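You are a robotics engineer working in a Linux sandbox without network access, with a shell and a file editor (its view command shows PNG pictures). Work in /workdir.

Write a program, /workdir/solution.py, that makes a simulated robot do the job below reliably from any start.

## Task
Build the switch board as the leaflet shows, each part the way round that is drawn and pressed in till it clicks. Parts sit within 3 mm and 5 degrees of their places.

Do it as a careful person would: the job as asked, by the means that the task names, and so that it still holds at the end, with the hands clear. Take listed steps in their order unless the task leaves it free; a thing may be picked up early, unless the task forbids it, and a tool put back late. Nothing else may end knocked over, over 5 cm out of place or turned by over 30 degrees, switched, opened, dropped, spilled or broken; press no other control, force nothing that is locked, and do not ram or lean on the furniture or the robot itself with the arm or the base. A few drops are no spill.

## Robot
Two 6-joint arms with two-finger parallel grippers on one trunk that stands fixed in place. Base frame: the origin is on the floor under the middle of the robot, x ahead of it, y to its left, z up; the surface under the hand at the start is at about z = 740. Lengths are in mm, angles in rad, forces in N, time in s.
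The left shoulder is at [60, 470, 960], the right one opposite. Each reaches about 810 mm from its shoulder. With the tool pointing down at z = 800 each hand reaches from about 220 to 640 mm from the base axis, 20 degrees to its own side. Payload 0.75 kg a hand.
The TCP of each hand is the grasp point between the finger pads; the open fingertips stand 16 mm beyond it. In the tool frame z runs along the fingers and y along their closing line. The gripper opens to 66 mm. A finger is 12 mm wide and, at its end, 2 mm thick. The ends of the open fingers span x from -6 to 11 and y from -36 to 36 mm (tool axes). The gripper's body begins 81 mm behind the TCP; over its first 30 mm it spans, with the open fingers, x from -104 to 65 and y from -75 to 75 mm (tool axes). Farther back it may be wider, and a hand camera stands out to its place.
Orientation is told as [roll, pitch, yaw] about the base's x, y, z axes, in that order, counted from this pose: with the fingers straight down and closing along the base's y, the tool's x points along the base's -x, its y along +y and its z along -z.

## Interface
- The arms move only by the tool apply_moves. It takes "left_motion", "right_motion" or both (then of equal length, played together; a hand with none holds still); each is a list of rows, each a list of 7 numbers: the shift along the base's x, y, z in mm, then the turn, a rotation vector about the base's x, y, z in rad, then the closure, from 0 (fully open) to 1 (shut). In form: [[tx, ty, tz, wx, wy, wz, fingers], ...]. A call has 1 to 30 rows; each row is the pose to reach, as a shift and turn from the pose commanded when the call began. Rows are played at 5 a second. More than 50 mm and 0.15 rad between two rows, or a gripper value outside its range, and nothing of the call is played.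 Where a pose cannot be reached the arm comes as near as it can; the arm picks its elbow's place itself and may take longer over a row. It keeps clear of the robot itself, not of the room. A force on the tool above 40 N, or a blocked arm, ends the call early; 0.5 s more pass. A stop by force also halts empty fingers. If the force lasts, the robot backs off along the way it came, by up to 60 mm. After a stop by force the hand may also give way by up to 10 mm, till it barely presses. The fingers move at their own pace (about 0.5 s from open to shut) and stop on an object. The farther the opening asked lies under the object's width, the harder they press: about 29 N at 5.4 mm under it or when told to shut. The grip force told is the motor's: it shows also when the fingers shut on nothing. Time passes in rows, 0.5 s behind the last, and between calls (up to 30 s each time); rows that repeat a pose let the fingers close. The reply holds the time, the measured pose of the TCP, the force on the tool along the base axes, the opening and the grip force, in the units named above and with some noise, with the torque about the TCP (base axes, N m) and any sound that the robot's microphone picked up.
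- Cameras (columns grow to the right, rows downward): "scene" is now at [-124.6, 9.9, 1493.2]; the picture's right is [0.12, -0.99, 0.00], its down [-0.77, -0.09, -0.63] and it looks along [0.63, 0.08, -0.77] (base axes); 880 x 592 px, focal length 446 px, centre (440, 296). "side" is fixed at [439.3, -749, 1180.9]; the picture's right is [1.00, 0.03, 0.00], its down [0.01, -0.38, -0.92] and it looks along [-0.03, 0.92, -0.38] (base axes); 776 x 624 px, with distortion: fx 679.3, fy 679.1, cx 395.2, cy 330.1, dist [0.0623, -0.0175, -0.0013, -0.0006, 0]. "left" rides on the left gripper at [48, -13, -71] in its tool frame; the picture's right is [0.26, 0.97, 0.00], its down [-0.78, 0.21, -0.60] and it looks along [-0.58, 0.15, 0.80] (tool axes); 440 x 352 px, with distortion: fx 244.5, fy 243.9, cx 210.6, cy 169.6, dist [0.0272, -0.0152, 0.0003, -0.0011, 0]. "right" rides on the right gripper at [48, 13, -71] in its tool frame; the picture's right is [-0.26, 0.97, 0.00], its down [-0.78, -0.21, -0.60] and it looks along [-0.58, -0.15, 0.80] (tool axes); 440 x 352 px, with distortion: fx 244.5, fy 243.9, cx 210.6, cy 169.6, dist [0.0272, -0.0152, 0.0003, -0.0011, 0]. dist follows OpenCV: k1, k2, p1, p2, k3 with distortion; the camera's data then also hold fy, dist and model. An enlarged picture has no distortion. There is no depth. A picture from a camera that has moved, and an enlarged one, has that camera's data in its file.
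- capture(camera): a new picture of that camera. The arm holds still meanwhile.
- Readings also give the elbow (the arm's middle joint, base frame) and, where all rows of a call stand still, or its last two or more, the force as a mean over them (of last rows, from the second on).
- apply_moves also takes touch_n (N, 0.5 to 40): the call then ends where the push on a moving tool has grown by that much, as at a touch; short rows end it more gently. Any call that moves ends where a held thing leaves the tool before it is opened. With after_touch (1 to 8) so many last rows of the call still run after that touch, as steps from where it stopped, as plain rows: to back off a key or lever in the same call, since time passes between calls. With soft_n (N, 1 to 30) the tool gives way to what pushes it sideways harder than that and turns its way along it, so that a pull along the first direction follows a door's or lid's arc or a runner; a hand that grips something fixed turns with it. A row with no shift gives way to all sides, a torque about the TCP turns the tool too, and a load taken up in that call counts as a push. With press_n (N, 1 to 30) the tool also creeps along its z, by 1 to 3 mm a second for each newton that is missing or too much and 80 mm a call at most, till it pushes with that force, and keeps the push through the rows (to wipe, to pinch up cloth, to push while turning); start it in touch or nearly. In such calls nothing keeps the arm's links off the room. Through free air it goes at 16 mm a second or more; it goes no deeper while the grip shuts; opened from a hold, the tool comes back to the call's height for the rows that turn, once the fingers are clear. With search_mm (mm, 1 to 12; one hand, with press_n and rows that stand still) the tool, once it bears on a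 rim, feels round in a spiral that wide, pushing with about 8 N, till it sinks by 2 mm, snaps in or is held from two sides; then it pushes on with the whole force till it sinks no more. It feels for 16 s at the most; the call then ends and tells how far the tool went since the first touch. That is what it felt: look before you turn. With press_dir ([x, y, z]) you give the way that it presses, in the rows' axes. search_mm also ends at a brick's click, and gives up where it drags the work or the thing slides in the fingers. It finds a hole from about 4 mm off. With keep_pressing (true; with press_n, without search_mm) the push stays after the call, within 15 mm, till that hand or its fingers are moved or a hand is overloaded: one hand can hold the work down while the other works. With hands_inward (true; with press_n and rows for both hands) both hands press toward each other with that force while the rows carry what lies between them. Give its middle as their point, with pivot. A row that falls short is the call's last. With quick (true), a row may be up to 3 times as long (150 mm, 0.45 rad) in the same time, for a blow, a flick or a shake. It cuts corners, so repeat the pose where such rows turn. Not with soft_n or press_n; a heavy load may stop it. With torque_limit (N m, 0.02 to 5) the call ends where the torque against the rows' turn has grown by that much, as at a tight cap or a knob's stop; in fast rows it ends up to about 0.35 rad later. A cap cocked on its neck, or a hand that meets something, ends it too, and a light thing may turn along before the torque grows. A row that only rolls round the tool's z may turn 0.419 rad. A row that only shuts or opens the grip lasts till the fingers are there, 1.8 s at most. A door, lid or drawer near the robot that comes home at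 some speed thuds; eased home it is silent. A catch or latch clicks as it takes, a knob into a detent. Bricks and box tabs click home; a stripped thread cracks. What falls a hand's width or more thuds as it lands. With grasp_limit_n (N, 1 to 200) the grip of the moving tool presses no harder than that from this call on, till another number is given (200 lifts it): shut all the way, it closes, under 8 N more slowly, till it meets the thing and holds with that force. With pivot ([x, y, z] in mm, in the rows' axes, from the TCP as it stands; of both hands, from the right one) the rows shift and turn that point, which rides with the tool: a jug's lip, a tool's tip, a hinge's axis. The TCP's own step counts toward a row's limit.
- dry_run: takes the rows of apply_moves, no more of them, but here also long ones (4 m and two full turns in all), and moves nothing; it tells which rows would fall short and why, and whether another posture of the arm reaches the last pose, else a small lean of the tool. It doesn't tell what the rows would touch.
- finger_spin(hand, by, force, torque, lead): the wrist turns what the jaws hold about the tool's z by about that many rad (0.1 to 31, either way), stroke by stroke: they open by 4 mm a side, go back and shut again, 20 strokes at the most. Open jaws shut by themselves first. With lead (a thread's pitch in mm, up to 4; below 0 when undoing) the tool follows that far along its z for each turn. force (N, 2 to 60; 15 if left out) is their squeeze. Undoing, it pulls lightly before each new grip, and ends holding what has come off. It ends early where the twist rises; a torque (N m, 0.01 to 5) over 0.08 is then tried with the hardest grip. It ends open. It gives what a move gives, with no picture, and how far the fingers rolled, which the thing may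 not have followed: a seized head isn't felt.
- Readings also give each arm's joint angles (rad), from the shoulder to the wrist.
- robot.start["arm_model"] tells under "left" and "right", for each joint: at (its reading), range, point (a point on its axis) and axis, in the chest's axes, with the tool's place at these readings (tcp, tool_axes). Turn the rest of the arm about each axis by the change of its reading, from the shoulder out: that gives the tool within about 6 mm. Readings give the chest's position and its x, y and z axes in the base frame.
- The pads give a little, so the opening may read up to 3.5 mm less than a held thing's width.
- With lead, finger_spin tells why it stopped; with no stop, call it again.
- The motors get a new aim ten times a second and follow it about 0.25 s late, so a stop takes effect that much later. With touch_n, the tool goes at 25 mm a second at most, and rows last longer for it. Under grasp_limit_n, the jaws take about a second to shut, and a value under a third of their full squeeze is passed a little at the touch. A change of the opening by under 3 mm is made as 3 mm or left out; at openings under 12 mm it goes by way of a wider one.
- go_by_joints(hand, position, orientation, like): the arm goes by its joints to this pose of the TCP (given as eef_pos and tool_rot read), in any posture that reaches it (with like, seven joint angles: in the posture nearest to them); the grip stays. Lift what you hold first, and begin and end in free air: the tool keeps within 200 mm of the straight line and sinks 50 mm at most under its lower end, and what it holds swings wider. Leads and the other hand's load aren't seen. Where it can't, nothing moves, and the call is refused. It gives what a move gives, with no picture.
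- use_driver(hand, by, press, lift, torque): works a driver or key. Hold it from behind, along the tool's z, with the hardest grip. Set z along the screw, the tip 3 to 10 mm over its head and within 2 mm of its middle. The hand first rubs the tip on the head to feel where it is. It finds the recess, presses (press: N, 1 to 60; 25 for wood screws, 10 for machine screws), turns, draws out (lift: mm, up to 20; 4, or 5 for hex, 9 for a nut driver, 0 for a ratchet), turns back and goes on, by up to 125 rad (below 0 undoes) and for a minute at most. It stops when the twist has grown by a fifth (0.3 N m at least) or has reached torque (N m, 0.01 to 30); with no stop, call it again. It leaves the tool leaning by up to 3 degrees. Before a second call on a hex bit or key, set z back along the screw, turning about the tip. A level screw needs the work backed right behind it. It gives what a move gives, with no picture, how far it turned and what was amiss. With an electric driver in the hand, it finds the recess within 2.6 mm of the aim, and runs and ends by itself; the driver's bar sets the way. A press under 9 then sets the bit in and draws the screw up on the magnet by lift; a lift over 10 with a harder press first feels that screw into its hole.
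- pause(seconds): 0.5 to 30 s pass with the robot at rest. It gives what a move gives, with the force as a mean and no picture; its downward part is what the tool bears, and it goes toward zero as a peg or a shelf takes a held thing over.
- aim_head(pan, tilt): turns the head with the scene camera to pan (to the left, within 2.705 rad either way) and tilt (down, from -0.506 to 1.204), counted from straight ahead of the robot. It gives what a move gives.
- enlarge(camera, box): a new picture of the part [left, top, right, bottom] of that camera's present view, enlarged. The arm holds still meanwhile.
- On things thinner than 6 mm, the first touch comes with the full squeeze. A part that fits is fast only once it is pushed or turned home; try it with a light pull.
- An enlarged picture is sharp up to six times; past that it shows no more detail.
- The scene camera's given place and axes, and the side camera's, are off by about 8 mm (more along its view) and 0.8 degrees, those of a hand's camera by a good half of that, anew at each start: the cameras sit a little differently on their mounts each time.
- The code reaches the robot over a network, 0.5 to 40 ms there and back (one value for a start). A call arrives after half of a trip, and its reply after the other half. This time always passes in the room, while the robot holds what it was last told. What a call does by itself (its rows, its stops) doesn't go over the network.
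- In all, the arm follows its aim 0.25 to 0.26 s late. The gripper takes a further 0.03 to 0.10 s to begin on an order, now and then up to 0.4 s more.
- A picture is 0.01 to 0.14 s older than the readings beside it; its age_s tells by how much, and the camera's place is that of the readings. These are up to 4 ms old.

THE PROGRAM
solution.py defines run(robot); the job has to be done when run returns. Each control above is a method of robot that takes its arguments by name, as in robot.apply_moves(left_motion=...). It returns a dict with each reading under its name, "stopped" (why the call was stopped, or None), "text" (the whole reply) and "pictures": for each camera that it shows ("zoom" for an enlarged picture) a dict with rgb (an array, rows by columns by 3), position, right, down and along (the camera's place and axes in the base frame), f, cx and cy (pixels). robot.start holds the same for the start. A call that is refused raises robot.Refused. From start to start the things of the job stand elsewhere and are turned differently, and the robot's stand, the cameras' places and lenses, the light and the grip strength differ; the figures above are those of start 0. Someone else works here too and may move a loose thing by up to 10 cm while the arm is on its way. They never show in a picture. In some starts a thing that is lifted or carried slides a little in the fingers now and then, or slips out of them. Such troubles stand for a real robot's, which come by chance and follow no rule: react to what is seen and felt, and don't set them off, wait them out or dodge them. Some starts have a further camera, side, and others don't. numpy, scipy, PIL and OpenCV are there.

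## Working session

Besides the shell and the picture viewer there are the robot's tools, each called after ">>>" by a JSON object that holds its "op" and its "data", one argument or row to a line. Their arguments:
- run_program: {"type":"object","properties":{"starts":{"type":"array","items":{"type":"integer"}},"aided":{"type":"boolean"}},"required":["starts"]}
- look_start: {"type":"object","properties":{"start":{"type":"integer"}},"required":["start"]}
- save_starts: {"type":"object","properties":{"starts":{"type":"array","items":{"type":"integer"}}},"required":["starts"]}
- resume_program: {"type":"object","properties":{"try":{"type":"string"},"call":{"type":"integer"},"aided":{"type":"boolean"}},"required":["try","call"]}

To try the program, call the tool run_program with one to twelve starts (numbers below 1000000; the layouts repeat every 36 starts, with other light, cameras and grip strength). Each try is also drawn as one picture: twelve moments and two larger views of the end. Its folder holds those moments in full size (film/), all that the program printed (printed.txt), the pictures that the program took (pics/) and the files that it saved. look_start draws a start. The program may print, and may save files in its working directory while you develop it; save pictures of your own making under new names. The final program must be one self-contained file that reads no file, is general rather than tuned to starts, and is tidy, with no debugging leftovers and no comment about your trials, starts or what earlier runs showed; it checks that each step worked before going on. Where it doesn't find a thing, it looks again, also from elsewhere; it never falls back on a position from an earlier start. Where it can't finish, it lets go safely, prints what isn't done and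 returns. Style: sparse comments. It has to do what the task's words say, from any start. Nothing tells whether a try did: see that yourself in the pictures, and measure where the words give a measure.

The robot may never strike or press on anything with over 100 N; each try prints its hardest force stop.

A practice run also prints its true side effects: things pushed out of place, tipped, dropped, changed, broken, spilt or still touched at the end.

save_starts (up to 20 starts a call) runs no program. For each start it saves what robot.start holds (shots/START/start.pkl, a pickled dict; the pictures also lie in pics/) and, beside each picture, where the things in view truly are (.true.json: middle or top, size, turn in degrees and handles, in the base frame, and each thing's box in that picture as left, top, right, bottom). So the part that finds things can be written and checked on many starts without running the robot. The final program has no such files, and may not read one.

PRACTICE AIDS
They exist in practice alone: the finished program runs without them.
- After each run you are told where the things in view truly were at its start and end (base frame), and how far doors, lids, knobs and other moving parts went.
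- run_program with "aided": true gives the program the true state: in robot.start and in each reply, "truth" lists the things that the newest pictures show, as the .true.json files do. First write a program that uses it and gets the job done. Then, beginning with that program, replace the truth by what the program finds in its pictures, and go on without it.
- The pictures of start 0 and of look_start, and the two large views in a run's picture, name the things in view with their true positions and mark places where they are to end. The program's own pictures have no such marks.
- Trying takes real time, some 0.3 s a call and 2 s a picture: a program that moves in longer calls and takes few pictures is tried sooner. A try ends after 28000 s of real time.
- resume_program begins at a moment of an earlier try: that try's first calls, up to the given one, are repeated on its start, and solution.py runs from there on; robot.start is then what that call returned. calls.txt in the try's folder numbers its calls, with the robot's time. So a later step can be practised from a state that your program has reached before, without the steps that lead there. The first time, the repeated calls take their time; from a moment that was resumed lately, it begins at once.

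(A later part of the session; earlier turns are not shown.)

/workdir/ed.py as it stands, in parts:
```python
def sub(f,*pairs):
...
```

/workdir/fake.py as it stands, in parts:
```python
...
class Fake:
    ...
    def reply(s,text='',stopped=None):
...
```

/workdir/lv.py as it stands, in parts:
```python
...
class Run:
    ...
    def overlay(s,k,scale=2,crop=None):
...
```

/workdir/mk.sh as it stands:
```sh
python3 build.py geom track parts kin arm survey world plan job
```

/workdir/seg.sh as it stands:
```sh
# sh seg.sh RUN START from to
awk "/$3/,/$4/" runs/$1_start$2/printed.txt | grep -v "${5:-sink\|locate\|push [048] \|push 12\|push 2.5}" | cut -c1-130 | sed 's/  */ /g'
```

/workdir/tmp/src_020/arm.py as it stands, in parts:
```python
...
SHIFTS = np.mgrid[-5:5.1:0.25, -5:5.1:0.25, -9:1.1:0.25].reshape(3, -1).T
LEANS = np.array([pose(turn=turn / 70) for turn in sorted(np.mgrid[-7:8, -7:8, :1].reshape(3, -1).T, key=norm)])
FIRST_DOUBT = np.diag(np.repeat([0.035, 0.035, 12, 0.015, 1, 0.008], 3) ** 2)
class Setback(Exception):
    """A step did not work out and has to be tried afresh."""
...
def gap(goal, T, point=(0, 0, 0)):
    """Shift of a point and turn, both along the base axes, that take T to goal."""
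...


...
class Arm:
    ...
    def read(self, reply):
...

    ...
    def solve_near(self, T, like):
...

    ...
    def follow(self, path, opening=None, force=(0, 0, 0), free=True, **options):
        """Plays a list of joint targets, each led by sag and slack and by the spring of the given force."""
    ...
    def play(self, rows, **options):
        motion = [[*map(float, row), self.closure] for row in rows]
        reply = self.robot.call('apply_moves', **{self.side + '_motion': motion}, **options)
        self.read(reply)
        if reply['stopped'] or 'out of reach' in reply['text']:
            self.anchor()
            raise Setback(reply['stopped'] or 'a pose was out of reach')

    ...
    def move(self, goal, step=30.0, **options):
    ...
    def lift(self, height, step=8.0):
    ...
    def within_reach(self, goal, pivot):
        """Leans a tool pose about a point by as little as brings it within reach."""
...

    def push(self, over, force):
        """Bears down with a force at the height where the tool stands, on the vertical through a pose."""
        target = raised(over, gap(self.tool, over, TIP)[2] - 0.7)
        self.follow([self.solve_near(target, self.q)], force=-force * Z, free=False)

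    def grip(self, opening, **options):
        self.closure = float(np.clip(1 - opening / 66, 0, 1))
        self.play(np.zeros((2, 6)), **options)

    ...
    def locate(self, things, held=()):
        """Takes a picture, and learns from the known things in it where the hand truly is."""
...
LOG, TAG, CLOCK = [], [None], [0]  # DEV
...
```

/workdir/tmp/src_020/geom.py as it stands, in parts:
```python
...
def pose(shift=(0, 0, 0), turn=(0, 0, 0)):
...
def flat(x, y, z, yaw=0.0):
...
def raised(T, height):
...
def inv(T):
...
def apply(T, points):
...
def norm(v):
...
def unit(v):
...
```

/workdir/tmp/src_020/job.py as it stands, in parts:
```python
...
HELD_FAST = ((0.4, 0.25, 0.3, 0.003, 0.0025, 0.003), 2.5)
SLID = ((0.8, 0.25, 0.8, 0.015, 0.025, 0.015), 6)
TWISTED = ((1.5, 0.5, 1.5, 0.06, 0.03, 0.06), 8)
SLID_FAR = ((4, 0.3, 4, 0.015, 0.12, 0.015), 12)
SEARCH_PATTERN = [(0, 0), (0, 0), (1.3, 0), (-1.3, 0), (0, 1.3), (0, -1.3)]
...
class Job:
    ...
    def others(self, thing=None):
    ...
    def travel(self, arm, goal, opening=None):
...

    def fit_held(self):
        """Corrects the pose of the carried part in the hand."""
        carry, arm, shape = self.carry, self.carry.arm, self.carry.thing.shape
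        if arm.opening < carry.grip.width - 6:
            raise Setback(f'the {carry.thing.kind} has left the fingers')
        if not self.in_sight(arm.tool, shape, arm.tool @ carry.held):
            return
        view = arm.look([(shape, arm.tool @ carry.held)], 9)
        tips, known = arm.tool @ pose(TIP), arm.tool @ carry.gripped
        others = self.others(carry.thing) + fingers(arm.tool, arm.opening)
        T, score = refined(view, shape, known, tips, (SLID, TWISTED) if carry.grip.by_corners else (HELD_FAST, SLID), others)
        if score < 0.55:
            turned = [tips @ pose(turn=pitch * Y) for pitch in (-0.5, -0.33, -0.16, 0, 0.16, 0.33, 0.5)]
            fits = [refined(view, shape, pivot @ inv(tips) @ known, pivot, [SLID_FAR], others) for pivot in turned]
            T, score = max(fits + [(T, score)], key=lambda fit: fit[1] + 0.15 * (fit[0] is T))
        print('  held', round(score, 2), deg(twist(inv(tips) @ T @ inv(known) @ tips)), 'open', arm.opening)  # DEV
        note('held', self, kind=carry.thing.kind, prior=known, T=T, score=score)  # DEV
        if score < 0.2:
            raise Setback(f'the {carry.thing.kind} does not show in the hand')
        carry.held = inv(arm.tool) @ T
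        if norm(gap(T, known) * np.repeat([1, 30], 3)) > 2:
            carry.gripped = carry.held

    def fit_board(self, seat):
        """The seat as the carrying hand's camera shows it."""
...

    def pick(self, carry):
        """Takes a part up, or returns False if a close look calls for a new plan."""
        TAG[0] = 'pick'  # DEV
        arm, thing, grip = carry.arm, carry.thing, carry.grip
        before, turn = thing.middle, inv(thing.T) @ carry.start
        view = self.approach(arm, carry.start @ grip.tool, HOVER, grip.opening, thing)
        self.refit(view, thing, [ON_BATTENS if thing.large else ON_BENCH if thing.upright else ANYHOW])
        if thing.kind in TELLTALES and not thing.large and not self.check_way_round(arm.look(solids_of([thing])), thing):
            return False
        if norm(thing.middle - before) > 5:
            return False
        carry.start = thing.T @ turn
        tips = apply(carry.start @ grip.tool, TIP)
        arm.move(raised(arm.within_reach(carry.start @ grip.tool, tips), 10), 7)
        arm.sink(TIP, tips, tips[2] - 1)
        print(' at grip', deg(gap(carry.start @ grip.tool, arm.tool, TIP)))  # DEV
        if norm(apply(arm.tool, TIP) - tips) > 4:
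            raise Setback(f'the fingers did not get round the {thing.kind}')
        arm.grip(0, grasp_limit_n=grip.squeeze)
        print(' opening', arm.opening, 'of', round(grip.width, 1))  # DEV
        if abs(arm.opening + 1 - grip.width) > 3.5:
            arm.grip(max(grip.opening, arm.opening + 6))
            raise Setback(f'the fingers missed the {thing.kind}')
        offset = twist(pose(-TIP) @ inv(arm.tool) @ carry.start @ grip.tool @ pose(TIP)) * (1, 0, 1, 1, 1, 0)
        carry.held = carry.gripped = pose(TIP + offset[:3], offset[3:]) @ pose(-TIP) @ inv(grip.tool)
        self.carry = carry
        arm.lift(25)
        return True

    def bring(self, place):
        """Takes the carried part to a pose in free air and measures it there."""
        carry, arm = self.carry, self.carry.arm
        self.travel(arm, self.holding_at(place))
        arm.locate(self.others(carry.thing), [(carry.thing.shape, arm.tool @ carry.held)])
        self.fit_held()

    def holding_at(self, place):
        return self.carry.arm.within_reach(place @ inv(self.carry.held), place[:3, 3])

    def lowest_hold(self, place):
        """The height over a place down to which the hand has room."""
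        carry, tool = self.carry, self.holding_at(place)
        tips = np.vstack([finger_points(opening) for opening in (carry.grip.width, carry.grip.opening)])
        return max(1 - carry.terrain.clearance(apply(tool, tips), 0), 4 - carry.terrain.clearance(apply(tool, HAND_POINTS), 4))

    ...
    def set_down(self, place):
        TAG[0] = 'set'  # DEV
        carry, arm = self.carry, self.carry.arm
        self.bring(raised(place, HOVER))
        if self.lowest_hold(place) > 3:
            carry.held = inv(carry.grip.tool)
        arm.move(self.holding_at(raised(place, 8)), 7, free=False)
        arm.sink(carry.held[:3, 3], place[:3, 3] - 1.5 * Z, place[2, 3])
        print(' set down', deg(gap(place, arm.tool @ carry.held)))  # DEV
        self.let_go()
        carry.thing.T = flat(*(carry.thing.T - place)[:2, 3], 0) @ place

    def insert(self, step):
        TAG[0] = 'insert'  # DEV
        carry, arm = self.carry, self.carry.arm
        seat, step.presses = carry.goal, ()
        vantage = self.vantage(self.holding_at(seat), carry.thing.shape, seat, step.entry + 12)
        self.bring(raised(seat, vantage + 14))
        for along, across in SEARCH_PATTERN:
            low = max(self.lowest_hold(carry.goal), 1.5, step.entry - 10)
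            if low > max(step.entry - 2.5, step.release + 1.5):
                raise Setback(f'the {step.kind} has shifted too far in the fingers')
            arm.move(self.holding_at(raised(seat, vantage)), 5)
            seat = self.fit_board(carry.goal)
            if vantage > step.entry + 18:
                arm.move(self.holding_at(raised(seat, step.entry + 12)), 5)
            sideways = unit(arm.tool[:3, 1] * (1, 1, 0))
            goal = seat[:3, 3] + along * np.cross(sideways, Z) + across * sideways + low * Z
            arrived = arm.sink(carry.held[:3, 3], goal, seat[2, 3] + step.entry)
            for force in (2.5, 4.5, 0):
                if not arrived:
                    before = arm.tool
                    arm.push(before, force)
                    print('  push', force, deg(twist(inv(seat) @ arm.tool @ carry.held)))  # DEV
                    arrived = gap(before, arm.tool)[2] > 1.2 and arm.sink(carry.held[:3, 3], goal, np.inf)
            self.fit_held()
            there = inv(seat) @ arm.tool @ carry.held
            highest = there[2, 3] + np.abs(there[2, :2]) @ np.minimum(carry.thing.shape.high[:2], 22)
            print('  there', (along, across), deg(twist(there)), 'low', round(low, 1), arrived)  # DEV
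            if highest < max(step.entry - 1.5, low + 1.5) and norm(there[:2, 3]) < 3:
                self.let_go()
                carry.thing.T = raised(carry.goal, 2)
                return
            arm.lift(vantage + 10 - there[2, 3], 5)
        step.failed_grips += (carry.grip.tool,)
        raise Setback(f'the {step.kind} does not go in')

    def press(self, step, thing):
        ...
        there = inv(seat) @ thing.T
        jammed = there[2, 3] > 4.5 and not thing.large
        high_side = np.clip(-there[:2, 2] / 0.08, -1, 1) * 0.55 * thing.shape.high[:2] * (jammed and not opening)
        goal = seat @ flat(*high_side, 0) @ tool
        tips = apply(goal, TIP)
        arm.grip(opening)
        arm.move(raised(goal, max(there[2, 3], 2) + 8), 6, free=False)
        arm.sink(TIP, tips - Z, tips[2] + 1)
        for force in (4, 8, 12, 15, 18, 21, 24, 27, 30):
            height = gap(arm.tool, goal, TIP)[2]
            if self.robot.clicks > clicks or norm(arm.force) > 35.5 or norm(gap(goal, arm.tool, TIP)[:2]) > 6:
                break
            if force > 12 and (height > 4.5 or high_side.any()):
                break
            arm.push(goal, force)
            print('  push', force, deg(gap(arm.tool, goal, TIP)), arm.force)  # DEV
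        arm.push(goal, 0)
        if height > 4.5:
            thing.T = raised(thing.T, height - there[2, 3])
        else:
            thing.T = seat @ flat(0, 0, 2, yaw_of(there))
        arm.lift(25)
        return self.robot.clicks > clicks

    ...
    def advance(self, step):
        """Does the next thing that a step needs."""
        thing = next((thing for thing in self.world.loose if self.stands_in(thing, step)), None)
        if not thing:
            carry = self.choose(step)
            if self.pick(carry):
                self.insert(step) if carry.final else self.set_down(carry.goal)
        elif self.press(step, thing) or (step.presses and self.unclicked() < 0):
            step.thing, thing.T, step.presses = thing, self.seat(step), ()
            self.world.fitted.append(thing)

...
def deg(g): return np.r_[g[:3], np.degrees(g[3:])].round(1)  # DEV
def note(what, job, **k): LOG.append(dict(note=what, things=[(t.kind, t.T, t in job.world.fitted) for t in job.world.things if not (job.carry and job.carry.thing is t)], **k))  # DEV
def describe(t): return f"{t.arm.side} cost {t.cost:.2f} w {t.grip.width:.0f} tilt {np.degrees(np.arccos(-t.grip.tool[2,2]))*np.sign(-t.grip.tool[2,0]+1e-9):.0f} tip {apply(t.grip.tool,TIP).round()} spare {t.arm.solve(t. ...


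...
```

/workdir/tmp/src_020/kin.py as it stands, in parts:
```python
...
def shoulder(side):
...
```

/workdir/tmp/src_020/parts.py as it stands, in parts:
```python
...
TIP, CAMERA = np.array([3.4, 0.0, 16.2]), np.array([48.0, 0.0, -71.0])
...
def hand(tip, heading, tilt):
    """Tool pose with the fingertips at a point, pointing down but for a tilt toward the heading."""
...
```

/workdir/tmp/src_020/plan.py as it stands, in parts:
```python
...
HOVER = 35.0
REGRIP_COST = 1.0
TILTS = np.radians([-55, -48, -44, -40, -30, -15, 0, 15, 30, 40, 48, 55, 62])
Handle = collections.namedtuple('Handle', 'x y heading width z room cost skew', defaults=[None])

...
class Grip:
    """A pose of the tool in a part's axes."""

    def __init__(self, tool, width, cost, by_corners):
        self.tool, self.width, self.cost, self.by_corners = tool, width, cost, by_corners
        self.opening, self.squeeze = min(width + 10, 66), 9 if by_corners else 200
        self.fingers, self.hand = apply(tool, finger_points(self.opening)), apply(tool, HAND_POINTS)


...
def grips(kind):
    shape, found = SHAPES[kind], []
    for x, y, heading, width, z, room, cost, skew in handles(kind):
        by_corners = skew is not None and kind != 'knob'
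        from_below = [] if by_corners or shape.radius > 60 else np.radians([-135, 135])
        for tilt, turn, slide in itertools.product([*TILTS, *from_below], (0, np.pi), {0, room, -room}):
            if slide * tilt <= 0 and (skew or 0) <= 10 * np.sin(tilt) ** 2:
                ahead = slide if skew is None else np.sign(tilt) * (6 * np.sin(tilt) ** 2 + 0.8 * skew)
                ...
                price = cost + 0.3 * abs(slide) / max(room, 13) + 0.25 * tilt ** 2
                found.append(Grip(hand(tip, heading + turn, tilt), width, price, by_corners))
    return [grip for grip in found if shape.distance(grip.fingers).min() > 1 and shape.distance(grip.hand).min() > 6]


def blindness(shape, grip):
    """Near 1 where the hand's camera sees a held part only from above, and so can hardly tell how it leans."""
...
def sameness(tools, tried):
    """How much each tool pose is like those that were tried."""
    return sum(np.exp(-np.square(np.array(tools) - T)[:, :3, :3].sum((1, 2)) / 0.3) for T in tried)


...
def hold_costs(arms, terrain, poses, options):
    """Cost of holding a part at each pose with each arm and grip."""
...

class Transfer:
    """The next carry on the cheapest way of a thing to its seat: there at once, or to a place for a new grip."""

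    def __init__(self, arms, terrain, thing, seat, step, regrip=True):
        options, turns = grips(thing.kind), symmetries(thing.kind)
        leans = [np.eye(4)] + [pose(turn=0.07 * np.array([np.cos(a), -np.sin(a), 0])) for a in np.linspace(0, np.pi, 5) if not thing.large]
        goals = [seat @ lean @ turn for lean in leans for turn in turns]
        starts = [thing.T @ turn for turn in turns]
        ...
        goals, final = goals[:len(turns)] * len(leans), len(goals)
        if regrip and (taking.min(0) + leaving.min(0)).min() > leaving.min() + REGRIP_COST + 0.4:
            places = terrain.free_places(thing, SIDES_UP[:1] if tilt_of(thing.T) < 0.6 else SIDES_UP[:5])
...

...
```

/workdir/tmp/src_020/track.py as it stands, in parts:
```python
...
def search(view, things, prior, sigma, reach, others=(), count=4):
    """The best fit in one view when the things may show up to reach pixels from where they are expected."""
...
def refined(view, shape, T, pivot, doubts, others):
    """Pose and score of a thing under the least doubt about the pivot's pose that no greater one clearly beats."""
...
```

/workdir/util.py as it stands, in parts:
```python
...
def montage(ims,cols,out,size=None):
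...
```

```bash
cd /workdir && cat > an44.py <<'E'
import sys,glob,re,numpy as np
rows=[]
for f in sorted(glob.glob(f'runs/{sys.argv[1]}_start*/printed.txt')):
    s=re.search(r'start(\d+)',f)[1]
    for blk in open(f).read().split('CARRY ')[1:]:
        m=re.match(r'(.*) (left|right) cost (\S+) w (\S+) tilt (\S+) tip .* spare (\S+) (FINAL|stage)',blk)
        th=re.findall(r'there \(.*?\) \[(.*?)\]',blk); h=re.search(r'held (\S+) \[(.*?)\]',blk)
        if m[7]!='FINAL' or not th or m[1] in ('frame','cover'): continue
        v=np.array(h[2].split(),float)
        rows.append((len(th),np.linalg.norm(v*[1,1,1,.5,.5,.5]),f"{s} {m[1]} {m[2][0]} w{m[4]} t{m[5]} s{m[6].split(',')[1]} held {h[1]} {v.tolist()} there {[float(x) for x in th[0].split()]}"))
print(len(rows),sum(r[0]>1 for r in rows))
for n,d,t in sorted(rows,key=lambda r:-r[1]):
    if n>1 or d>1.6: print(n,round(d,1),t.replace(', ',' '))
E
python an44.py 020
```

```text
131 18
2 4.4 35 switch r w44 t30 s48 held 0.78 [1.7 0.0 4.0 -0.5 0.9 0.1] there [-1.2 -1.1 16.5 -1.2 0.9 -0.2]
1 4.1 10 switch r w49 t62 s5 held 0.57 [3.1 0.1 -2.7 0.1 0.5 -0.2] there [-0.5 -1.8 16.7 -0.6 -0.5 -0.1]
1 4.0 10 switch r w49 t62 s5 held 0.53 [3.0 -0.2 -2.6 0.2 1.0 -0.9] there [-0.6 0.1 14.6 6.0 -2.8 1.5]
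1 4.0 33 regulator l w44 t30 s40 held 0.62 [1.3 -0.1 3.8 -0.0 0.4 -0.1] there [-0.3 0.2 6.2 -0.7 -0.6 0.2]
1 3.7 10 neutral link l w50 t30 s10 held 0.4 [2.3 -0.0 2.3 1.3 3.4 -0.0] there [-1.3 1.1 2.1 -0.1 -1.0 -0.3]
2 3.4 10 fuse base r w49 t55 s11 held 0.47 [2.4 0.4 -2.1 -0.1 1.8 -1.4] there [2.2 3.6 18.0 1.3 -0.6 -0.1]
6 3.3 22 fuse base r w44 t55 s11 held 0.7 [1.6 0.1 -1.3 -1.5 4.8 -1.2] there [-1.7 -0.3 16.7 -0.7 1.2 -0.7]
2 3.2 31 fuse carrier l w14 t55 s-2 held 0.69 [-0.2 0.1 -3.1 -0.9 1.2 -0.7] there [1.3 -2.8 8.5 -0.2 -1.8 -1.3]
6 3.2 22 fuse base r w44 t55 s11 held 0.69 [1.5 0.4 -1.0 -2.6 3.8 -2.3] there [0.4 0.2 16.5 0.6 -0.4 -0.1]
1 3.1 35 regulator l w44 t48 s37 held 0.6 [2.0 -0.0 1.8 -0.2 3.1 -0.3] there [-0.1 1.4 7.9 -0.7 0.3 0.0]
1 3.0 14 switch l w22 t40 s49 held 0.69 [1.8 0.1 1.5 -0.4 3.7 -0.1] there [-0.6 -0.2 7.7 1.4 1.1 -0.6]
1 2.4 35 switch l w22 t-48 s22 held 0.67 [-0.2 -0.2 1.5 0.0 -3.7 -0.5] there [0.1 -0.2 6.6 0.2 0.1 -0.8]
1 2.3 10 switch l w44 t48 s49 held 0.69 [0.1 0.3 1.9 -2.0 0.9 -1.3] there [0.2 0.4 8.7 0.0 0.4 -0.0]
1 2.3 34 switch r w22 t40 s104 held 0.47 [0.0 -0.0 1.9 -0.7 2.1 1.3] there [1.7 0.3 15.4 -0.0 -0.4 0.4]
1 2.2 32 fuse carrier r w14 t55 s16 held 0.51 [0.9 0.1 -1.8 -0.9 0.8 -1.3] there [-0.3 -0.2 1.3 -0.4 0.2 0.3]
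1 2.2 33 fuse carrier r w14 t55 s17 held 0.59 [0.8 -0.0 -2.0 0.1 0.4 -0.2] there [-0.3 -0.1 1.8 0.1 0.2 0.4]
1 2.0 33 outlet l w44 t48 s25 held 0.61 [-1.4 0.0 1.1 -0.1 2.0 -0.3] there [0.1 0.1 7.2 -0.4 0.3 -0.4]
1 2.0 22 switch r w22 t15 s56 held 0.59 [-1.9 0.1 0.7 -0.3 0.0 0.1] there [0.4 0.6 4.8 -0.5 0.6 0.1]
1 2.0 31 outlet l w44 t55 s29 held 0.53 [-2.0 -0.1 0.1 0.1 0.1 -0.1] there [0.3 -0.2 6.9 0.3 0.7 0.1]
5 2.0 31 fuse base l w50 t55 s5 held 0.47 [0.7 0.4 -1.8 -0.3 0.1 -0.5] there [1.7 -3.3 18.0 -0.1 -0.1 -0.3]
1 2.0 32 knob r w29 t40 s38 held 0.69 [1.9 0.3 -0.5 -0.1 -0.0 0.1] there [-0.8 0.5 2.4 0.3 2.2 0.8]
1 1.9 14 outlet l w44 t55 s26 held 0.56 [0.7 -0.0 1.0 0.6 2.8 0.1] there [-0.2 -0.1 5.5 0.4 1.0 0.2]
1 1.8 35 aerial outlet r w22 t30 s71 held 0.49 [0.4 -0.1 -1.7 -0.1 0.1 0.2] there [1.3 -0.0 13.3 0.6 -0.2 0.2]
1 1.7 22 switch r w22 t48 s28 held 0.61 [-0.4 0.1 1.5 -1.4 -0.3 0.6] there [1.5 1.6 8.1 0.7 0.3 -0.5]
1 1.7 22 outlet r w44 t-48 s12 held 0.73 [-1.4 -0.1 -1.0 0.1 -0.2 0.0] there [-1.3 -1.5 7.0 -0.3 0.5 -0.1]
1 1.6 34 switch l w44 t30 s63 held 0.68 [-1.5 -0.1 0.6 0.1 0.3 0.1] there [0.0 -0.0 6.8 0.5 0.1 0.0]
2 1.6 22 neon r w44 t55 s19 held 0.55 [0.6 0.0 -1.5 -0.1 -0.1 0.2] there [1.0 1.0 17.1 -0.1 0.2 -0.0]
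4 1.4 10 switch r w22 t55 s24 held 0.42 [1.0 -0.1 0.9 -0.1 -0.1 -0.3] there [1.7 0.5 17.5 0.0 0.2 -0.2]
4 1.3 32 switch r w22 t48 s37 held 0.38 [0.7 0.1 1.1 -0.1 -0.0 0.6] there [-3.3 -0.3 18.1 0.4 0.3 -0.2]
2 1.2 32 switch r w22 t30 s48 held 0.42 [-0.1 0.2 1.2 -0.0 0.0 0.1] there [1.5 1.0 17.1 -0.2 -0.3 -0.0]
3 1.2 14 neon l w49 t55 s1 held 0.54 [0.6 0.2 -0.8 -0.2 1.2 0.2] there [2.2 -3.6 18.0 -0.5 -0.2 -1.0]
3 0.8 22 neutral link l w14 t40 s20 held 0.35 [-0.5 0.2 -0.6 -0.0 0.1 -0.1] there [-5.1 1.8 7.3 0.6 0.8 0.1]
2 0.7 31 bell push l w44 t30 s45 held 0.65 [-0.2 0.0 -0.6 0.0 0.6 0.1] there [1.1 -1.5 17.4 0.2 0.7 -0.0]
2 0.7 32 neutral link l w14 t40 s38 held 0.46 [-0.1 -0.2 -0.3 1.0 0.3 -0.5] there [-3.1 1.5 7.4 0.7 -0.0 0.1]
2 0.7 33 neon r w22 t48 s21 held 0.54 [0.5 0.0 -0.3 -0.6 -0.1 0.2] there [0.7 0.3 16.2 -0.1 -0.0 -0.0]
2 0.6 34 neutral link l w14 t40 s14 held 0.37 [-0.6 0.1 -0.1 0.2 0.3 0.1] there [0.5 -1.0 6.8 -0.2 0.3 0.2]
4 0.6 34 bell push r w44 t48 s34 held 0.66 [0.5 0.0 0.3 0.1 0.0 -0.2] there [2.4 -1.2 17.8 -0.1 -1.4 -0.8]
3 0.5 33 neutral link l w14 t40 s31 held 0.29 [-0.2 -0.0 -0.4 -0.1 0.1 -0.2] there [-2.7 1.2 5.8 0.5 0.5 -0.1]
```

```bash
cd /workdir && export OMP_NUM_THREADS=1 OPENBLAS_NUM_THREADS=1 && sh seg.sh 020 31 'CARRY outlet.* t 390' 'CARRY outlet.* t 456'; sh seg.sh 020 10 'CARRY neutral link.* t 126' 'CARRY neutral link.* t 247';  sh seg.sh 020 33 'CARRY fuse base.* t 1118' 'MEND switch' "locate";  sh seg.sh 020 33 'CARRY knob.* t 1651' 'SETB' | tail -3; cat > v1.py <<E
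from lv import *
r=Run('020_start31'); ks=[e['k'] for e in r.looks if 390<e.get('time',0)<456 and 'held' in e['notes']]
ims=[r.overlay(k,1) for k in ks]
r=Run('020_start14'); ks=[e['k'] for e in r.looks if 1502<e.get('time',0)<1680 and e['notes'] and 'board' not in e['notes']]
montage(ims+[r.overlay(k,1) for k in ks[:5]],4,'tmp/m.png')
E
python v1.py
```

```text
CARRY outlet left cost 0.82 w 44 tilt 55 tip [ 0. 0. 25.] spare 143,29 FINAL t 390.3
 fit outlet 0.88 [-0.2 -0.1 0.3 -0.1 -0.3 0.1]
 way round [1.54, 0.67, 0.63, 0.68]
 at grip [ 0.9 -1.4 0.4 -0.3 -0. 0.4]
 opening 43.0 of 44.3
 held 0.55 [-1.1 -0. 0.2 0.1 0. -0.1] open 43.0
 board 0.7 967 [ 0.4 0.2 -0. 0. -0.2 -0. ]
 held 0.65 [ 6.6 -0.3 0.8 0. 39.7 -0.7] open 43.0
 there (0, 0) [-19.7 -0.4 5.8 -0.2 40.5 0.1] low 7.4 True
SETBACK the outlet has shifted too far in the fingers
 held 0.75 [ -4.7 0.2 -1.6 0.3 -32.7 0.6] open 43.0
 set down [ 0.6 1.4 -6.4 1. 0.3 0.1]
survey: missing [] box [606. 96.]
CARRY outlet left cost 0.75 w 44 tilt 55 tip [ 0. 0. 25.] spare 137,29 FINAL t 456.5
CARRY neutral link left cost 4.15 w 50 tilt 30 tip [ 0. 0. 11.] spare 102,7 FINAL t 126.9
 fit neutral link 0.42 [ 0.5 -0.1 -0.6 0.4 -0.8 -0.2]
 at grip [-0.3 -0.5 1.6 -0.2 0.1 -0. ]
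 opening 48.9 of 50.0
 held 0.41 [-0.7 0.1 0.7 -0.2 0. 0.3] open 48.9
SETBACK the neutral link has shifted too far in the fingers
 held 0.33 [ 0.4 0.1 -0.4 -0.2 0.4 0.2] open 48.9
 set down [-1.3 -0.4 -0.5 0.6 0.6 -0.2]
survey: missing [] box [599. 21.]
CARRY neutral link left cost 3.57 w 50 tilt 30 tip [ 0. 0. 11.] spare 105,10 FINAL t 188.9
 fit neutral link 0.43 [ 0.4 -0.1 -0.4 -0.2 0.2 -0.1]
 at grip [ 0.2 0.1 0.7 -0. 0.2 -0.3]
 opening 48.9 of 50.0
 held 0.42 [-0.4 0.1 0.3 0. -0. 0.2] open 48.9
SETBACK the neutral link has shifted too far in the fingers
 held 0.37 [ 0.6 0.2 -0.7 -0.2 0.5 0.2] open 48.9
 set down [-0.8 0.1 -0.8 0.2 0.2 0. ]
survey: missing [] box [599. 21.]
CARRY neutral link left cost 3.57 w 50 tilt 30 tip [ 0. 0. 11.] spare 106,10 FINAL t 247.3
CARRY fuse base right cost 2.52 w 22 tilt 48 tip [13. -0. 25.] spare 26,12 FINAL t 1118.6
 fit fuse base 0.87 [ 0.2 0.2 0.6 0.1 -0.2 -0. ]
 at grip [ 0.6 0.9 0.5 -0.3 0.2 0.2]
 opening 20.7 of 21.8
 held 0.7 [ 0.2 -0. 0.1 0.4 0.5 0.7] open 20.7
 board 0.62 597 [-0.2 0.3 -0.1 0. 0.1 0.1]
 sink [-0.4 0.4 12.5]
 sink [-0.6 0.4 9.1]
 sink [-0.2 -0. 5.4]
 sink [-0.4 0.1 3.7]
 sink [-0.2 -0.2 1.6]
 sink [-0.2 -0.4 -0.7]
 sink [-0.3 -0.4 -1.9]
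 sink [-0.3 -0.3 -2. ]
 sink [-0.3 -0.7 -2.8]
 sink [-0.4 -0.4 -3.2]
 sink [-0.4 -0.6 -4.2]
 sink [-0.4 -0.6 -4.7]
 held 0.66 [ 0.2 0. 0.1 -0.3 0.5 0.2] open 20.7
 there (0, 0) [-0.1 0.2 12.9 0.2 -0.3 0.9] low 12.3 True
 heard: pop
MEND frame
 press right tilt 44 spare 30
 fit frame 0.47 [-0.2 0. -0.1 -0.1 -0.2 0.1]
 push 4 [-2. 0. 0.4 -0.4 0.5 0.1] [17.5 16.8 -0.6]
 push 8 [-2. -0.1 0.2 0. 0.7 0.3] [-0.5 1.4 11.6]
 push 12 [-2.2 -0.4 0.2 -0.3 0.9 0. ] [-0.5 -2.1 14.2]
 push 15 [-2.8 -0.8 0.2 -0.4 1.1 0.3] [ 0. -0.4 16.6]
 push 18 [-2.8 -0.9 0.1 -0.3 1.1 0.4] [24.6 20.1 19.1]
MEND switch
 held 0.52 [ 1.2 0.1 0.3 0.1 0.1 -0.1] open 28.3
 there (0, 0) [-2. -0.6 2.1 -0.1 0.2 -0.1] low 1.5 True
SETBACK a pose was out of reach
```

View /workdir/tmp/m.png

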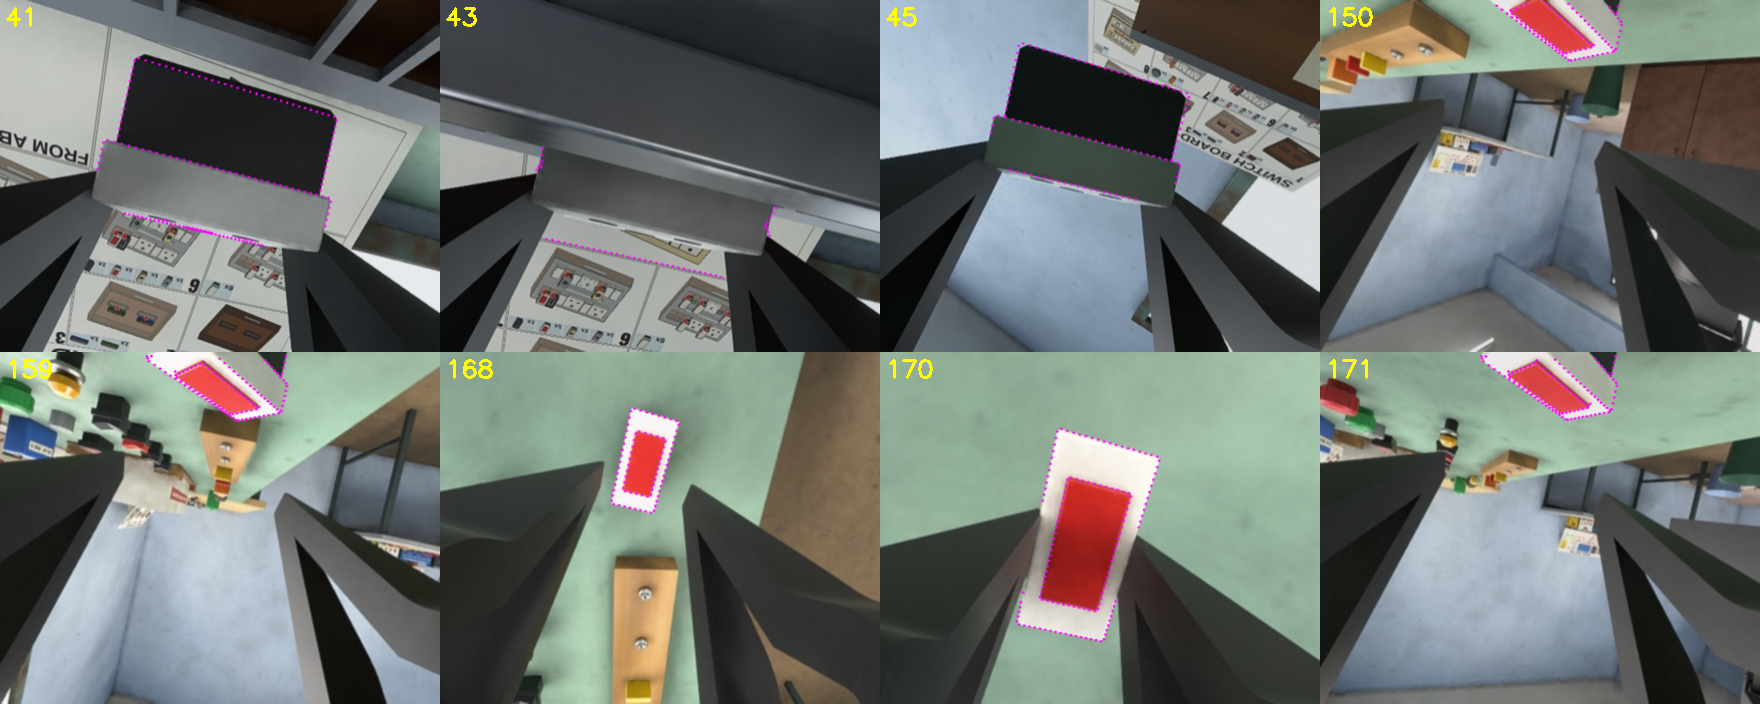

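```bash
cd /workdir && export OMP_NUM_THREADS=1 OPENBLAS_NUM_THREADS=1 && cat ed.py pl1.py && cat > e1.py <<'E'
from ed import *
sub('plan',
"REGRIP_COST = 1.0\n", "REGRIP_COST = 1.0\nSWING = 0.09\n",
"""    def __init__(self, tool, width, cost, by_corners):
        self.tool, self.width, self.cost, self.by_corners = tool, width, cost, by_corners
""","""    def __init__(self, tool, width, cost, by_corners, swing):
        self.tool = tool = tool @ pose(TIP, swing * X) @ pose(-TIP)
        self.width, self.cost, self.square = width, cost + 15 * abs(swing), not (by_corners or swing)
        self.swing = swing  # DEV
""",
"""                found.append(Grip(hand(tip, heading + turn, tilt), width, price, by_corners))
""","""                may_swing = skew is None and shape.radius < 60 and 0.5 < abs(tilt) < 2 and abs(slide) == room
                for swing in (0, SWING, -SWING) if may_swing else [0]:
                    found.append(Grip(hand(tip, heading + turn, tilt), width, price, by_corners, swing))
""",
"""class Transfer:""","""def leaning_costs(arms, terrain, poses, options, most, price):
    \"\"\"Like hold_costs, but the hand may lean by some angle about each pose, at a price, to reach it.\"\"\"
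    turns = [0 * X] + [0.07 * apply(flat(0, 0, 0, -a), X) for a in np.linspace(0, np.pi, 5)] + [a * X for a in (-0.2, -0.13, 0.13, 0.2)]
    costs = np.inf
    for turn in (turn for turn in turns if norm(turn) <= most):
        leaning = [pose(T[:3, 3], turn) @ pose(-T[:3, 3]) @ T for T in poses]
        costs = np.minimum(costs, hold_costs(arms, terrain, leaning, options) + price * norm(turn))
    return costs


class Transfer:""",
("        leans = [np.eye(4)] +","        if regrip and"),
"""        starts, goals = ([T @ turn for turn in turns] for T in (thing.T, seat))
        lean, final = 0 if thing.large else 0.25 if thing.shape.high[1] < 12 else 0.1, len(goals)
        taking = leaning_costs(arms, terrain, starts, options, 0 if thing.upright else min(lean, 0.15), 50)
        high, low = (leaning_costs(arms, terrain, raised(goals, share * step.release), options, lean, 22) for share in (1, 0.7))
        risk = (0.4 + 0.8 * len(step.failed_grips)) * np.array([blindness(thing.shape, grip) for grip in options])
        risk += sameness([grip.tool @ turn for grip in options for turn in turns[:1]], step.failed_grips)
        leaving = np.minimum(high + 0.8, low) + np.tile(risk, len(arms))
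""")
E
python e1.py; sed -n '/^class Transfer/,/def refuge/p' src/plan.py
```

```text
def sub(f,*pairs):
    f=f if '.' in f else f'/workdir/src/{f}.py'
    s=open(f).read()
    for a,b in zip(pairs[::2],pairs[1::2]):
        if isinstance(a,tuple):
            assert s.count(a[0])==1,(f,a[0],s.count(a[0]))
            i=s.index(a[0]); j=s.index(a[1],i+1); s=s[:i]+b+s[j:]
        else:
            assert s.count(a)==1,(f,a,s.count(a))
            s=s.replace(a,b)
    open(f,'w').write(s)
from bundle import *
from plan import *
import time
def mkarm(side,w):
    a=Arm.__new__(Arm); a.side=side; a.errors=np.zeros(18); a.errors[6:8]=w.offset; a.parked=False; a.q=np.zeros(6); return a
def describe(t):
    g=t.grip; T=t.goal@g.tool; q,sp=t.arm.solve(T); q0,sp0=t.arm.solve(t.start@g.tool)
    tilt=np.degrees(np.arccos(-g.tool[2,2]))*np.sign(-g.tool[2,0]+1e-9)
    return f"{t.arm.side[0]} {t.cost:.1f} w{g.width:.0f} t{tilt:.0f} s{sp0:.0f},{sp:.0f}{'' if t.final else ' stage'}"
def world(s):
    w=pickle.load(open(f'tmp/w{s}.pkl','rb'))
    for t in w.things: t.shape=SHAPES[t.kind]
    return w
if __name__=='__main__':
  for s in map(int,sys.argv[1:]):
    w=world(s); arms=[mkarm(k,w) for k in SIDES]; box=w.things[0]; t0=time.time(); n=0; out=''
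    for st in STEPS:
        seat=box.T@st.place; c=[t for t in w.loose if t.kind==st.kind]
        if not c: continue
        th=min(c,key=lambda t:Transfer(arms,Terrain(w,t),t,seat,st,False).cost); d=[]
        for k in range(5):
            t=Transfer(arms,Terrain(w,th),th,seat,st); n+=1; d.append(t); th.T=t.goal
            if t.final or not np.isfinite(t.cost): break
        th.T=seat
        try: a,tool,o=plan_press(arms,Terrain(w,th),st,seat); sp=a.solve(seat@tool)[1]; pr=f' P{np.degrees(np.arccos(-tool[2,2])):.0f} s{sp:.0f}'
        except Setback: sp,pr=-1,' NOPRESS'
        if d[-1].cost>2 or d[0].cost>4 or sp<20: out+=f'\n   {st.kind} {st.place[:2,3].round()}: '+' > '.join(map(describe,d))+pr
        w.fitted.append(th)
    print('==',s,(box.T[:2,3]-w.offset).round(),'carries',n,round(time.time()-t0),out,flush=True)
class Transfer:
    """The next carry on the cheapest way of a thing to its seat: there at once, or to a place for a new grip."""

    def __init__(self, arms, terrain, thing, seat, step, regrip=True):
        options, turns = grips(thing.kind), symmetries(thing.kind)
        starts, goals = ([T @ turn for turn in turns] for T in (thing.T, seat))
        lean, final = 0 if thing.large else 0.25 if thing.shape.high[1] < 12 else 0.1, len(goals)
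        taking = leaning_costs(arms, terrain, starts, options, 0 if thing.upright else min(lean, 0.15), 50)
        high, low = (leaning_costs(arms, terrain, raised(goals, share * step.release), options, lean, 22) for share in (1, 0.7))
        risk = (0.4 + 0.8 * len(step.failed_grips)) * np.array([blindness(thing.shape, grip) for grip in options])
        risk += sameness([grip.tool @ turn for grip in options for turn in turns[:1]], step.failed_grips)
        leaving = np.minimum(high + 0.8, low) + np.tile(risk, len(arms))
        if regrip and (taking.min(0) + leaving.min(0)).min() > leaving.min() + REGRIP_COST + 0.4:
            places = terrain.free_places(thing, SIDES_UP[:1] if tilt_of(thing.T) < 0.6 else SIDES_UP[:5])
            if places:
                holding, onward = hold_costs(arms, terrain, places, options), leaving.min(0)
                for _ in range(3):
                    staging = holding + (holding + onward).min(1, keepdims=True) + REGRIP_COST
                    onward = np.minimum(onward, staging.min(0))
                goals, leaving = goals + places, np.vstack([leaving, staging])
        total = taking.min(0) + leaving.min(0)
        best = total.argmin()
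        self.thing, self.cost, self.terrain = thing, total[best], terrain
        self.arm, self.grip = arms[best // len(options)], options[best % len(options)]
        self.start, self.goal = starts[taking[:, best].argmin()], goals[leaving[:, best].argmin()]
        self.final = leaving[:, best].argmin() < final

    def refuge(self):
```

```bash
cd /workdir && export OMP_NUM_THREADS=1 OPENBLAS_NUM_THREADS=1 && cat > e1.py <<'E'
from ed import *
sub('plan',
("        risk = (0.4 + 0.8","        leaving = np.min"),
"""        stale = sameness([grip.tool for grip in options], [turn @ tool for turn in turns for tool in step.failed_grips])
        risk = (0.4 + 0.8 * len(step.failed_grips)) * np.array([blindness(thing.shape, grip) for grip in options]) + stale
        taking += 0.5 * np.tile(stale, len(arms))
""",
"    return sum(np.exp(-np.square(np.array(tools) - T)[:, :3, :3].sum((1, 2)) / 0.3) for T in tried)",
"    misses = np.array(tools)[:, None] - np.reshape(tried, (-1, 4, 4))\n    return np.exp(-np.square(misses)[..., :3, :3].sum((2, 3)) / 0.3).sum(1)")
sub('arm',
"LEANS = np.array([pose(turn=turn / 70) for turn in sorted(np.mgrid[-7:8, -7:8, :1].reshape(3, -1).T, key=norm)])",
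"LEANS = sorted(np.mgrid[-17:18, -7:8, :1].reshape(3, -1).T / 70, key=lambda turn: norm(turn * (1, 1.5, 0)))\nLEANS = np.array([pose(turn=turn) for turn in LEANS])",
("    def push(self","    def grip"),
'''    def push(self, over, force):
        """Bears down with a force on the vertical through a pose, leading against the wrist's pull toward the shoulder."""
        outward = unit((over[:3, 3] - shoulder(self.side)) * (1, 1, 0))
        target = pose(0.17 * max(force - 4, 0) * outward) @ raised(over, gap(self.tool, over, TIP)[2] - 0.7)
        self.follow([self.solve_near(target, self.q)], force=-force * Z, free=False)

''',
"""            raise Setback(reply['stopped'] or 'a pose was out of reach')""",
"""            print(reply['text'][:300], self.q, TAG[0])  # DEV
            raise Setback(reply['stopped'] or 'a pose was out of reach')""")
sub('job',
("SLID = ((0.8","TWISTED ="),"""SLID = ((0.5, 0.25, 1.2, 0.005, 0.02, 0.005), 6)
ASKEW = ((0.6, 0.25, 0.6, 0.025, 0.01, 0.008), 6)
""",
"    def fit_held(self):","    def fit_held(self, enough=0.55):",
("        T, score = refined(view, shape, known, tips, (SLID","            turned = "),
"""        plumb = tips @ pose(turn=np.arctan2(-tips[2, 0], -tips[2, 2]) * Y)
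        pivot, doubts = (plumb, (HELD_FAST, SLID)) if carry.grip.square else (tips, (ASKEW, TWISTED))
        T, score = refined(view, shape, known, pivot, doubts, others)
        if score < enough:
""",
("    def pick(self, carry):","        TAG[0] = 'pick'"),'''    def confirm(self, carry):
        """Takes a close look at the part to be taken up, and tells whether the plan still holds."""
''',
"""        if norm(thing.middle - before) > 5:
            return False
        carry.start = thing.T @ turn
""","""        carry.start = thing.T @ turn
        return norm(thing.middle - before) < 5

    def pick(self, carry):
        arm, thing, grip = carry.arm, carry.thing, carry.grip
""",
"        arm.lift(25)\n        return True\n","        arm.lift(25)\n",
("    def bring(self, place):","        arm.locate(self.others(carry.thing), [("),'''    def bring(self, place, height):
        """Takes the carried part over a place and measures it there."""
        carry, arm = self.carry, self.carry.arm
        self.travel(arm, self.holding_at(place, height))
''',
("    def holding_at(self, place):","    def lowest_hold"),'''    def holding_at(self, place, height=0):
        """The tool pose that holds the carried part over a place, leaning as the whole way down needs it."""
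        arm, point = self.carry.arm, place[:3, 3]
        return arm.within_reach(raised(arm.within_reach(place @ inv(self.carry.held), point), height), point + height * Z)

''',
("    def lowest_hold(self, place):","        tips = np.vstack([finger"),'''    def lowest_hold(self, place):
        """The height over a place down to which the hand has room."""
        carry, tool = self.carry, self.holding_at(place)
''',
"self.bring(raised(place, HOVER))","self.bring(place, HOVER)",
"self.holding_at(raised(place, 8))","self.holding_at(place, 8)",
("        seat, step.presses = carry.goal, ()","            sideways = unit("),
"""        seat, step.presses, depth = carry.goal, (), max(1.5, step.entry - 10)
        vantage = self.vantage(self.holding_at(raised(seat, depth)), carry.thing.shape, seat, step.entry + 12 - depth)
        self.bring(raised(seat, depth), vantage + 14)
        for along, across in SEARCH_PATTERN:
            low = depth + max(self.lowest_hold(raised(carry.goal, depth)), 0)
            if low > max(step.entry - 2.5, step.release + 1.5):
                raise Setback(f'the {step.kind} has shifted too far in the fingers')
            arm.move(self.holding_at(raised(seat, depth), vantage), 5)
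            seat = self.fit_board(carry.goal)
            if depth + vantage > step.entry + 18:
                arm.move(self.holding_at(raised(seat, depth), step.entry + 12 - depth), 5)
""",
"            self.fit_held()\n            there","            self.fit_held(0.25 if arrived else 0.45)\n            there",
"""            arm.lift(vantage + 10 - there[2, 3], 5)
        step.failed_grips += (carry.grip.tool,)
""","""            arm.lift(depth + vantage + 10 - there[2, 3], 5)
""",
("        for force in (4, 8, 12, 15, 18","        if height > 4.5:\n"),
"""        try:
            for force in (4, 8, 12, 15, 18, 21, 24, 27, 30):
                height = gap(arm.tool, goal, TIP)[2]
                if self.robot.clicks > clicks or norm(gap(goal, arm.tool, TIP)[:2]) > 5:
                    break
                if force > 12 and (height > 4.5 or high_side.any()):
                    break
                arm.push(goal, force)
                print('  push', force, deg(gap(arm.tool, goal, TIP)), arm.force)  # DEV
            arm.push(goal, 0)
        except Setback as stop:
            print('STOP', stop)
""",
"""            if self.pick(carry):
                self.insert(step) if carry.final else self.set_down(carry.goal)
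""","""            if self.confirm(carry):
                try:
                    self.pick(carry)
                    self.insert(step) if carry.final else self.set_down(carry.goal)
                except Setback:
                    step.failed_grips += (carry.grip.tool,)
                    raise
""",
"} tip {apply","} tip {t.grip.swing} {apply",
)
sub('pl1.py','t{tilt:.0f} s','t{tilt:.0f}{"~" if g.swing else ""} s')
E
python e1.py && sh mk.sh && (python pl1.py 10 14 > tmp/p1.txt & python pl1.py 13 22 0 > tmp/p2.txt; wait; cat tmp/p1.txt tmp/p2.txt)
```

```text
== 10 [604.  39.] carries 27 110 
   neutral link [ 0. 45.]: r 4.5 w50 t-15 s100,55 stage > l 3.4 w50 t30 s103,12 P40 s49
   earth link [  0. -45.]: l 8.7 w51 t-44 s37,3 P48 s30
   outlet [45.  0.]: l 4.3 w44 t30 s26,113 stage > l 2.5 w44 t62 s55,7 P48 s22
   switch [ 45. -34.]: r 8.0 w49 t62 s137,0 P55 s14
   fuse base [ 45. -56.]: r 5.9 w22 t55~ s186,1 P48 s12
   neon [ 45. -79.]: l 3.9 w22 t-15 s130,70 stage > r 2.9 w22 t-48~ s89,12 P48 s26
   fuse carrier [ 45. -56.]: l 6.8 w14 t-15 s171,72 stage > r 5.8 w14 t55~ s84,-1 P55 s24
== 14 [604.  88.] carries 28 87 
   earth link [  0. -45.]: l 3.1 w50 t40~ s233,16 P40 s40
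   fuse base [ 45. -56.]: l 4.8 w22 t55 s167,0 P48 s18
   neon [ 45. -79.]: l 7.4 w22 t-15 s161,171 stage > l 6.4 w22 t55~ s70,-3 P55 s17
   fuse carrier [ 45. -56.]: l 3.2 w14 t55~ s167,12 P48 s20
   cover [0. 0.]: r 2.1 w19 t-48 s97,28 P30 s38
== 13 [604.  40.] carries 24 104 
   earth link [  0. -45.]: l 7.6 w51 t-44 s168,4 P44 s22
   outlet [45.  0.]: l 3.1 w44 t55 s249,5 P48 s23
   switch [ 45. -34.]: l 7.4 w49 t55 s210,1 P55 s16
   fuse base [ 45. -56.]: r 5.7 w22 t55~ s44,1 P48 s11
   neon [ 45. -79.]: l 4.0 w22 t0 s128,76 stage > r 3.0 w22 t-48~ s40,12 P48 s26
   fuse carrier [ 45. -56.]: l 6.9 w14 t15 s251,84 stage > r 5.8 w14 t55~ s50,-1 P55 s23
== 22 [554. -10.] carries 25 79 
== 0 [554. 141.] carries 22 67 
   cover [0. 0.]: r 2.1 w19 t-48 s130,31 P15 s55
```

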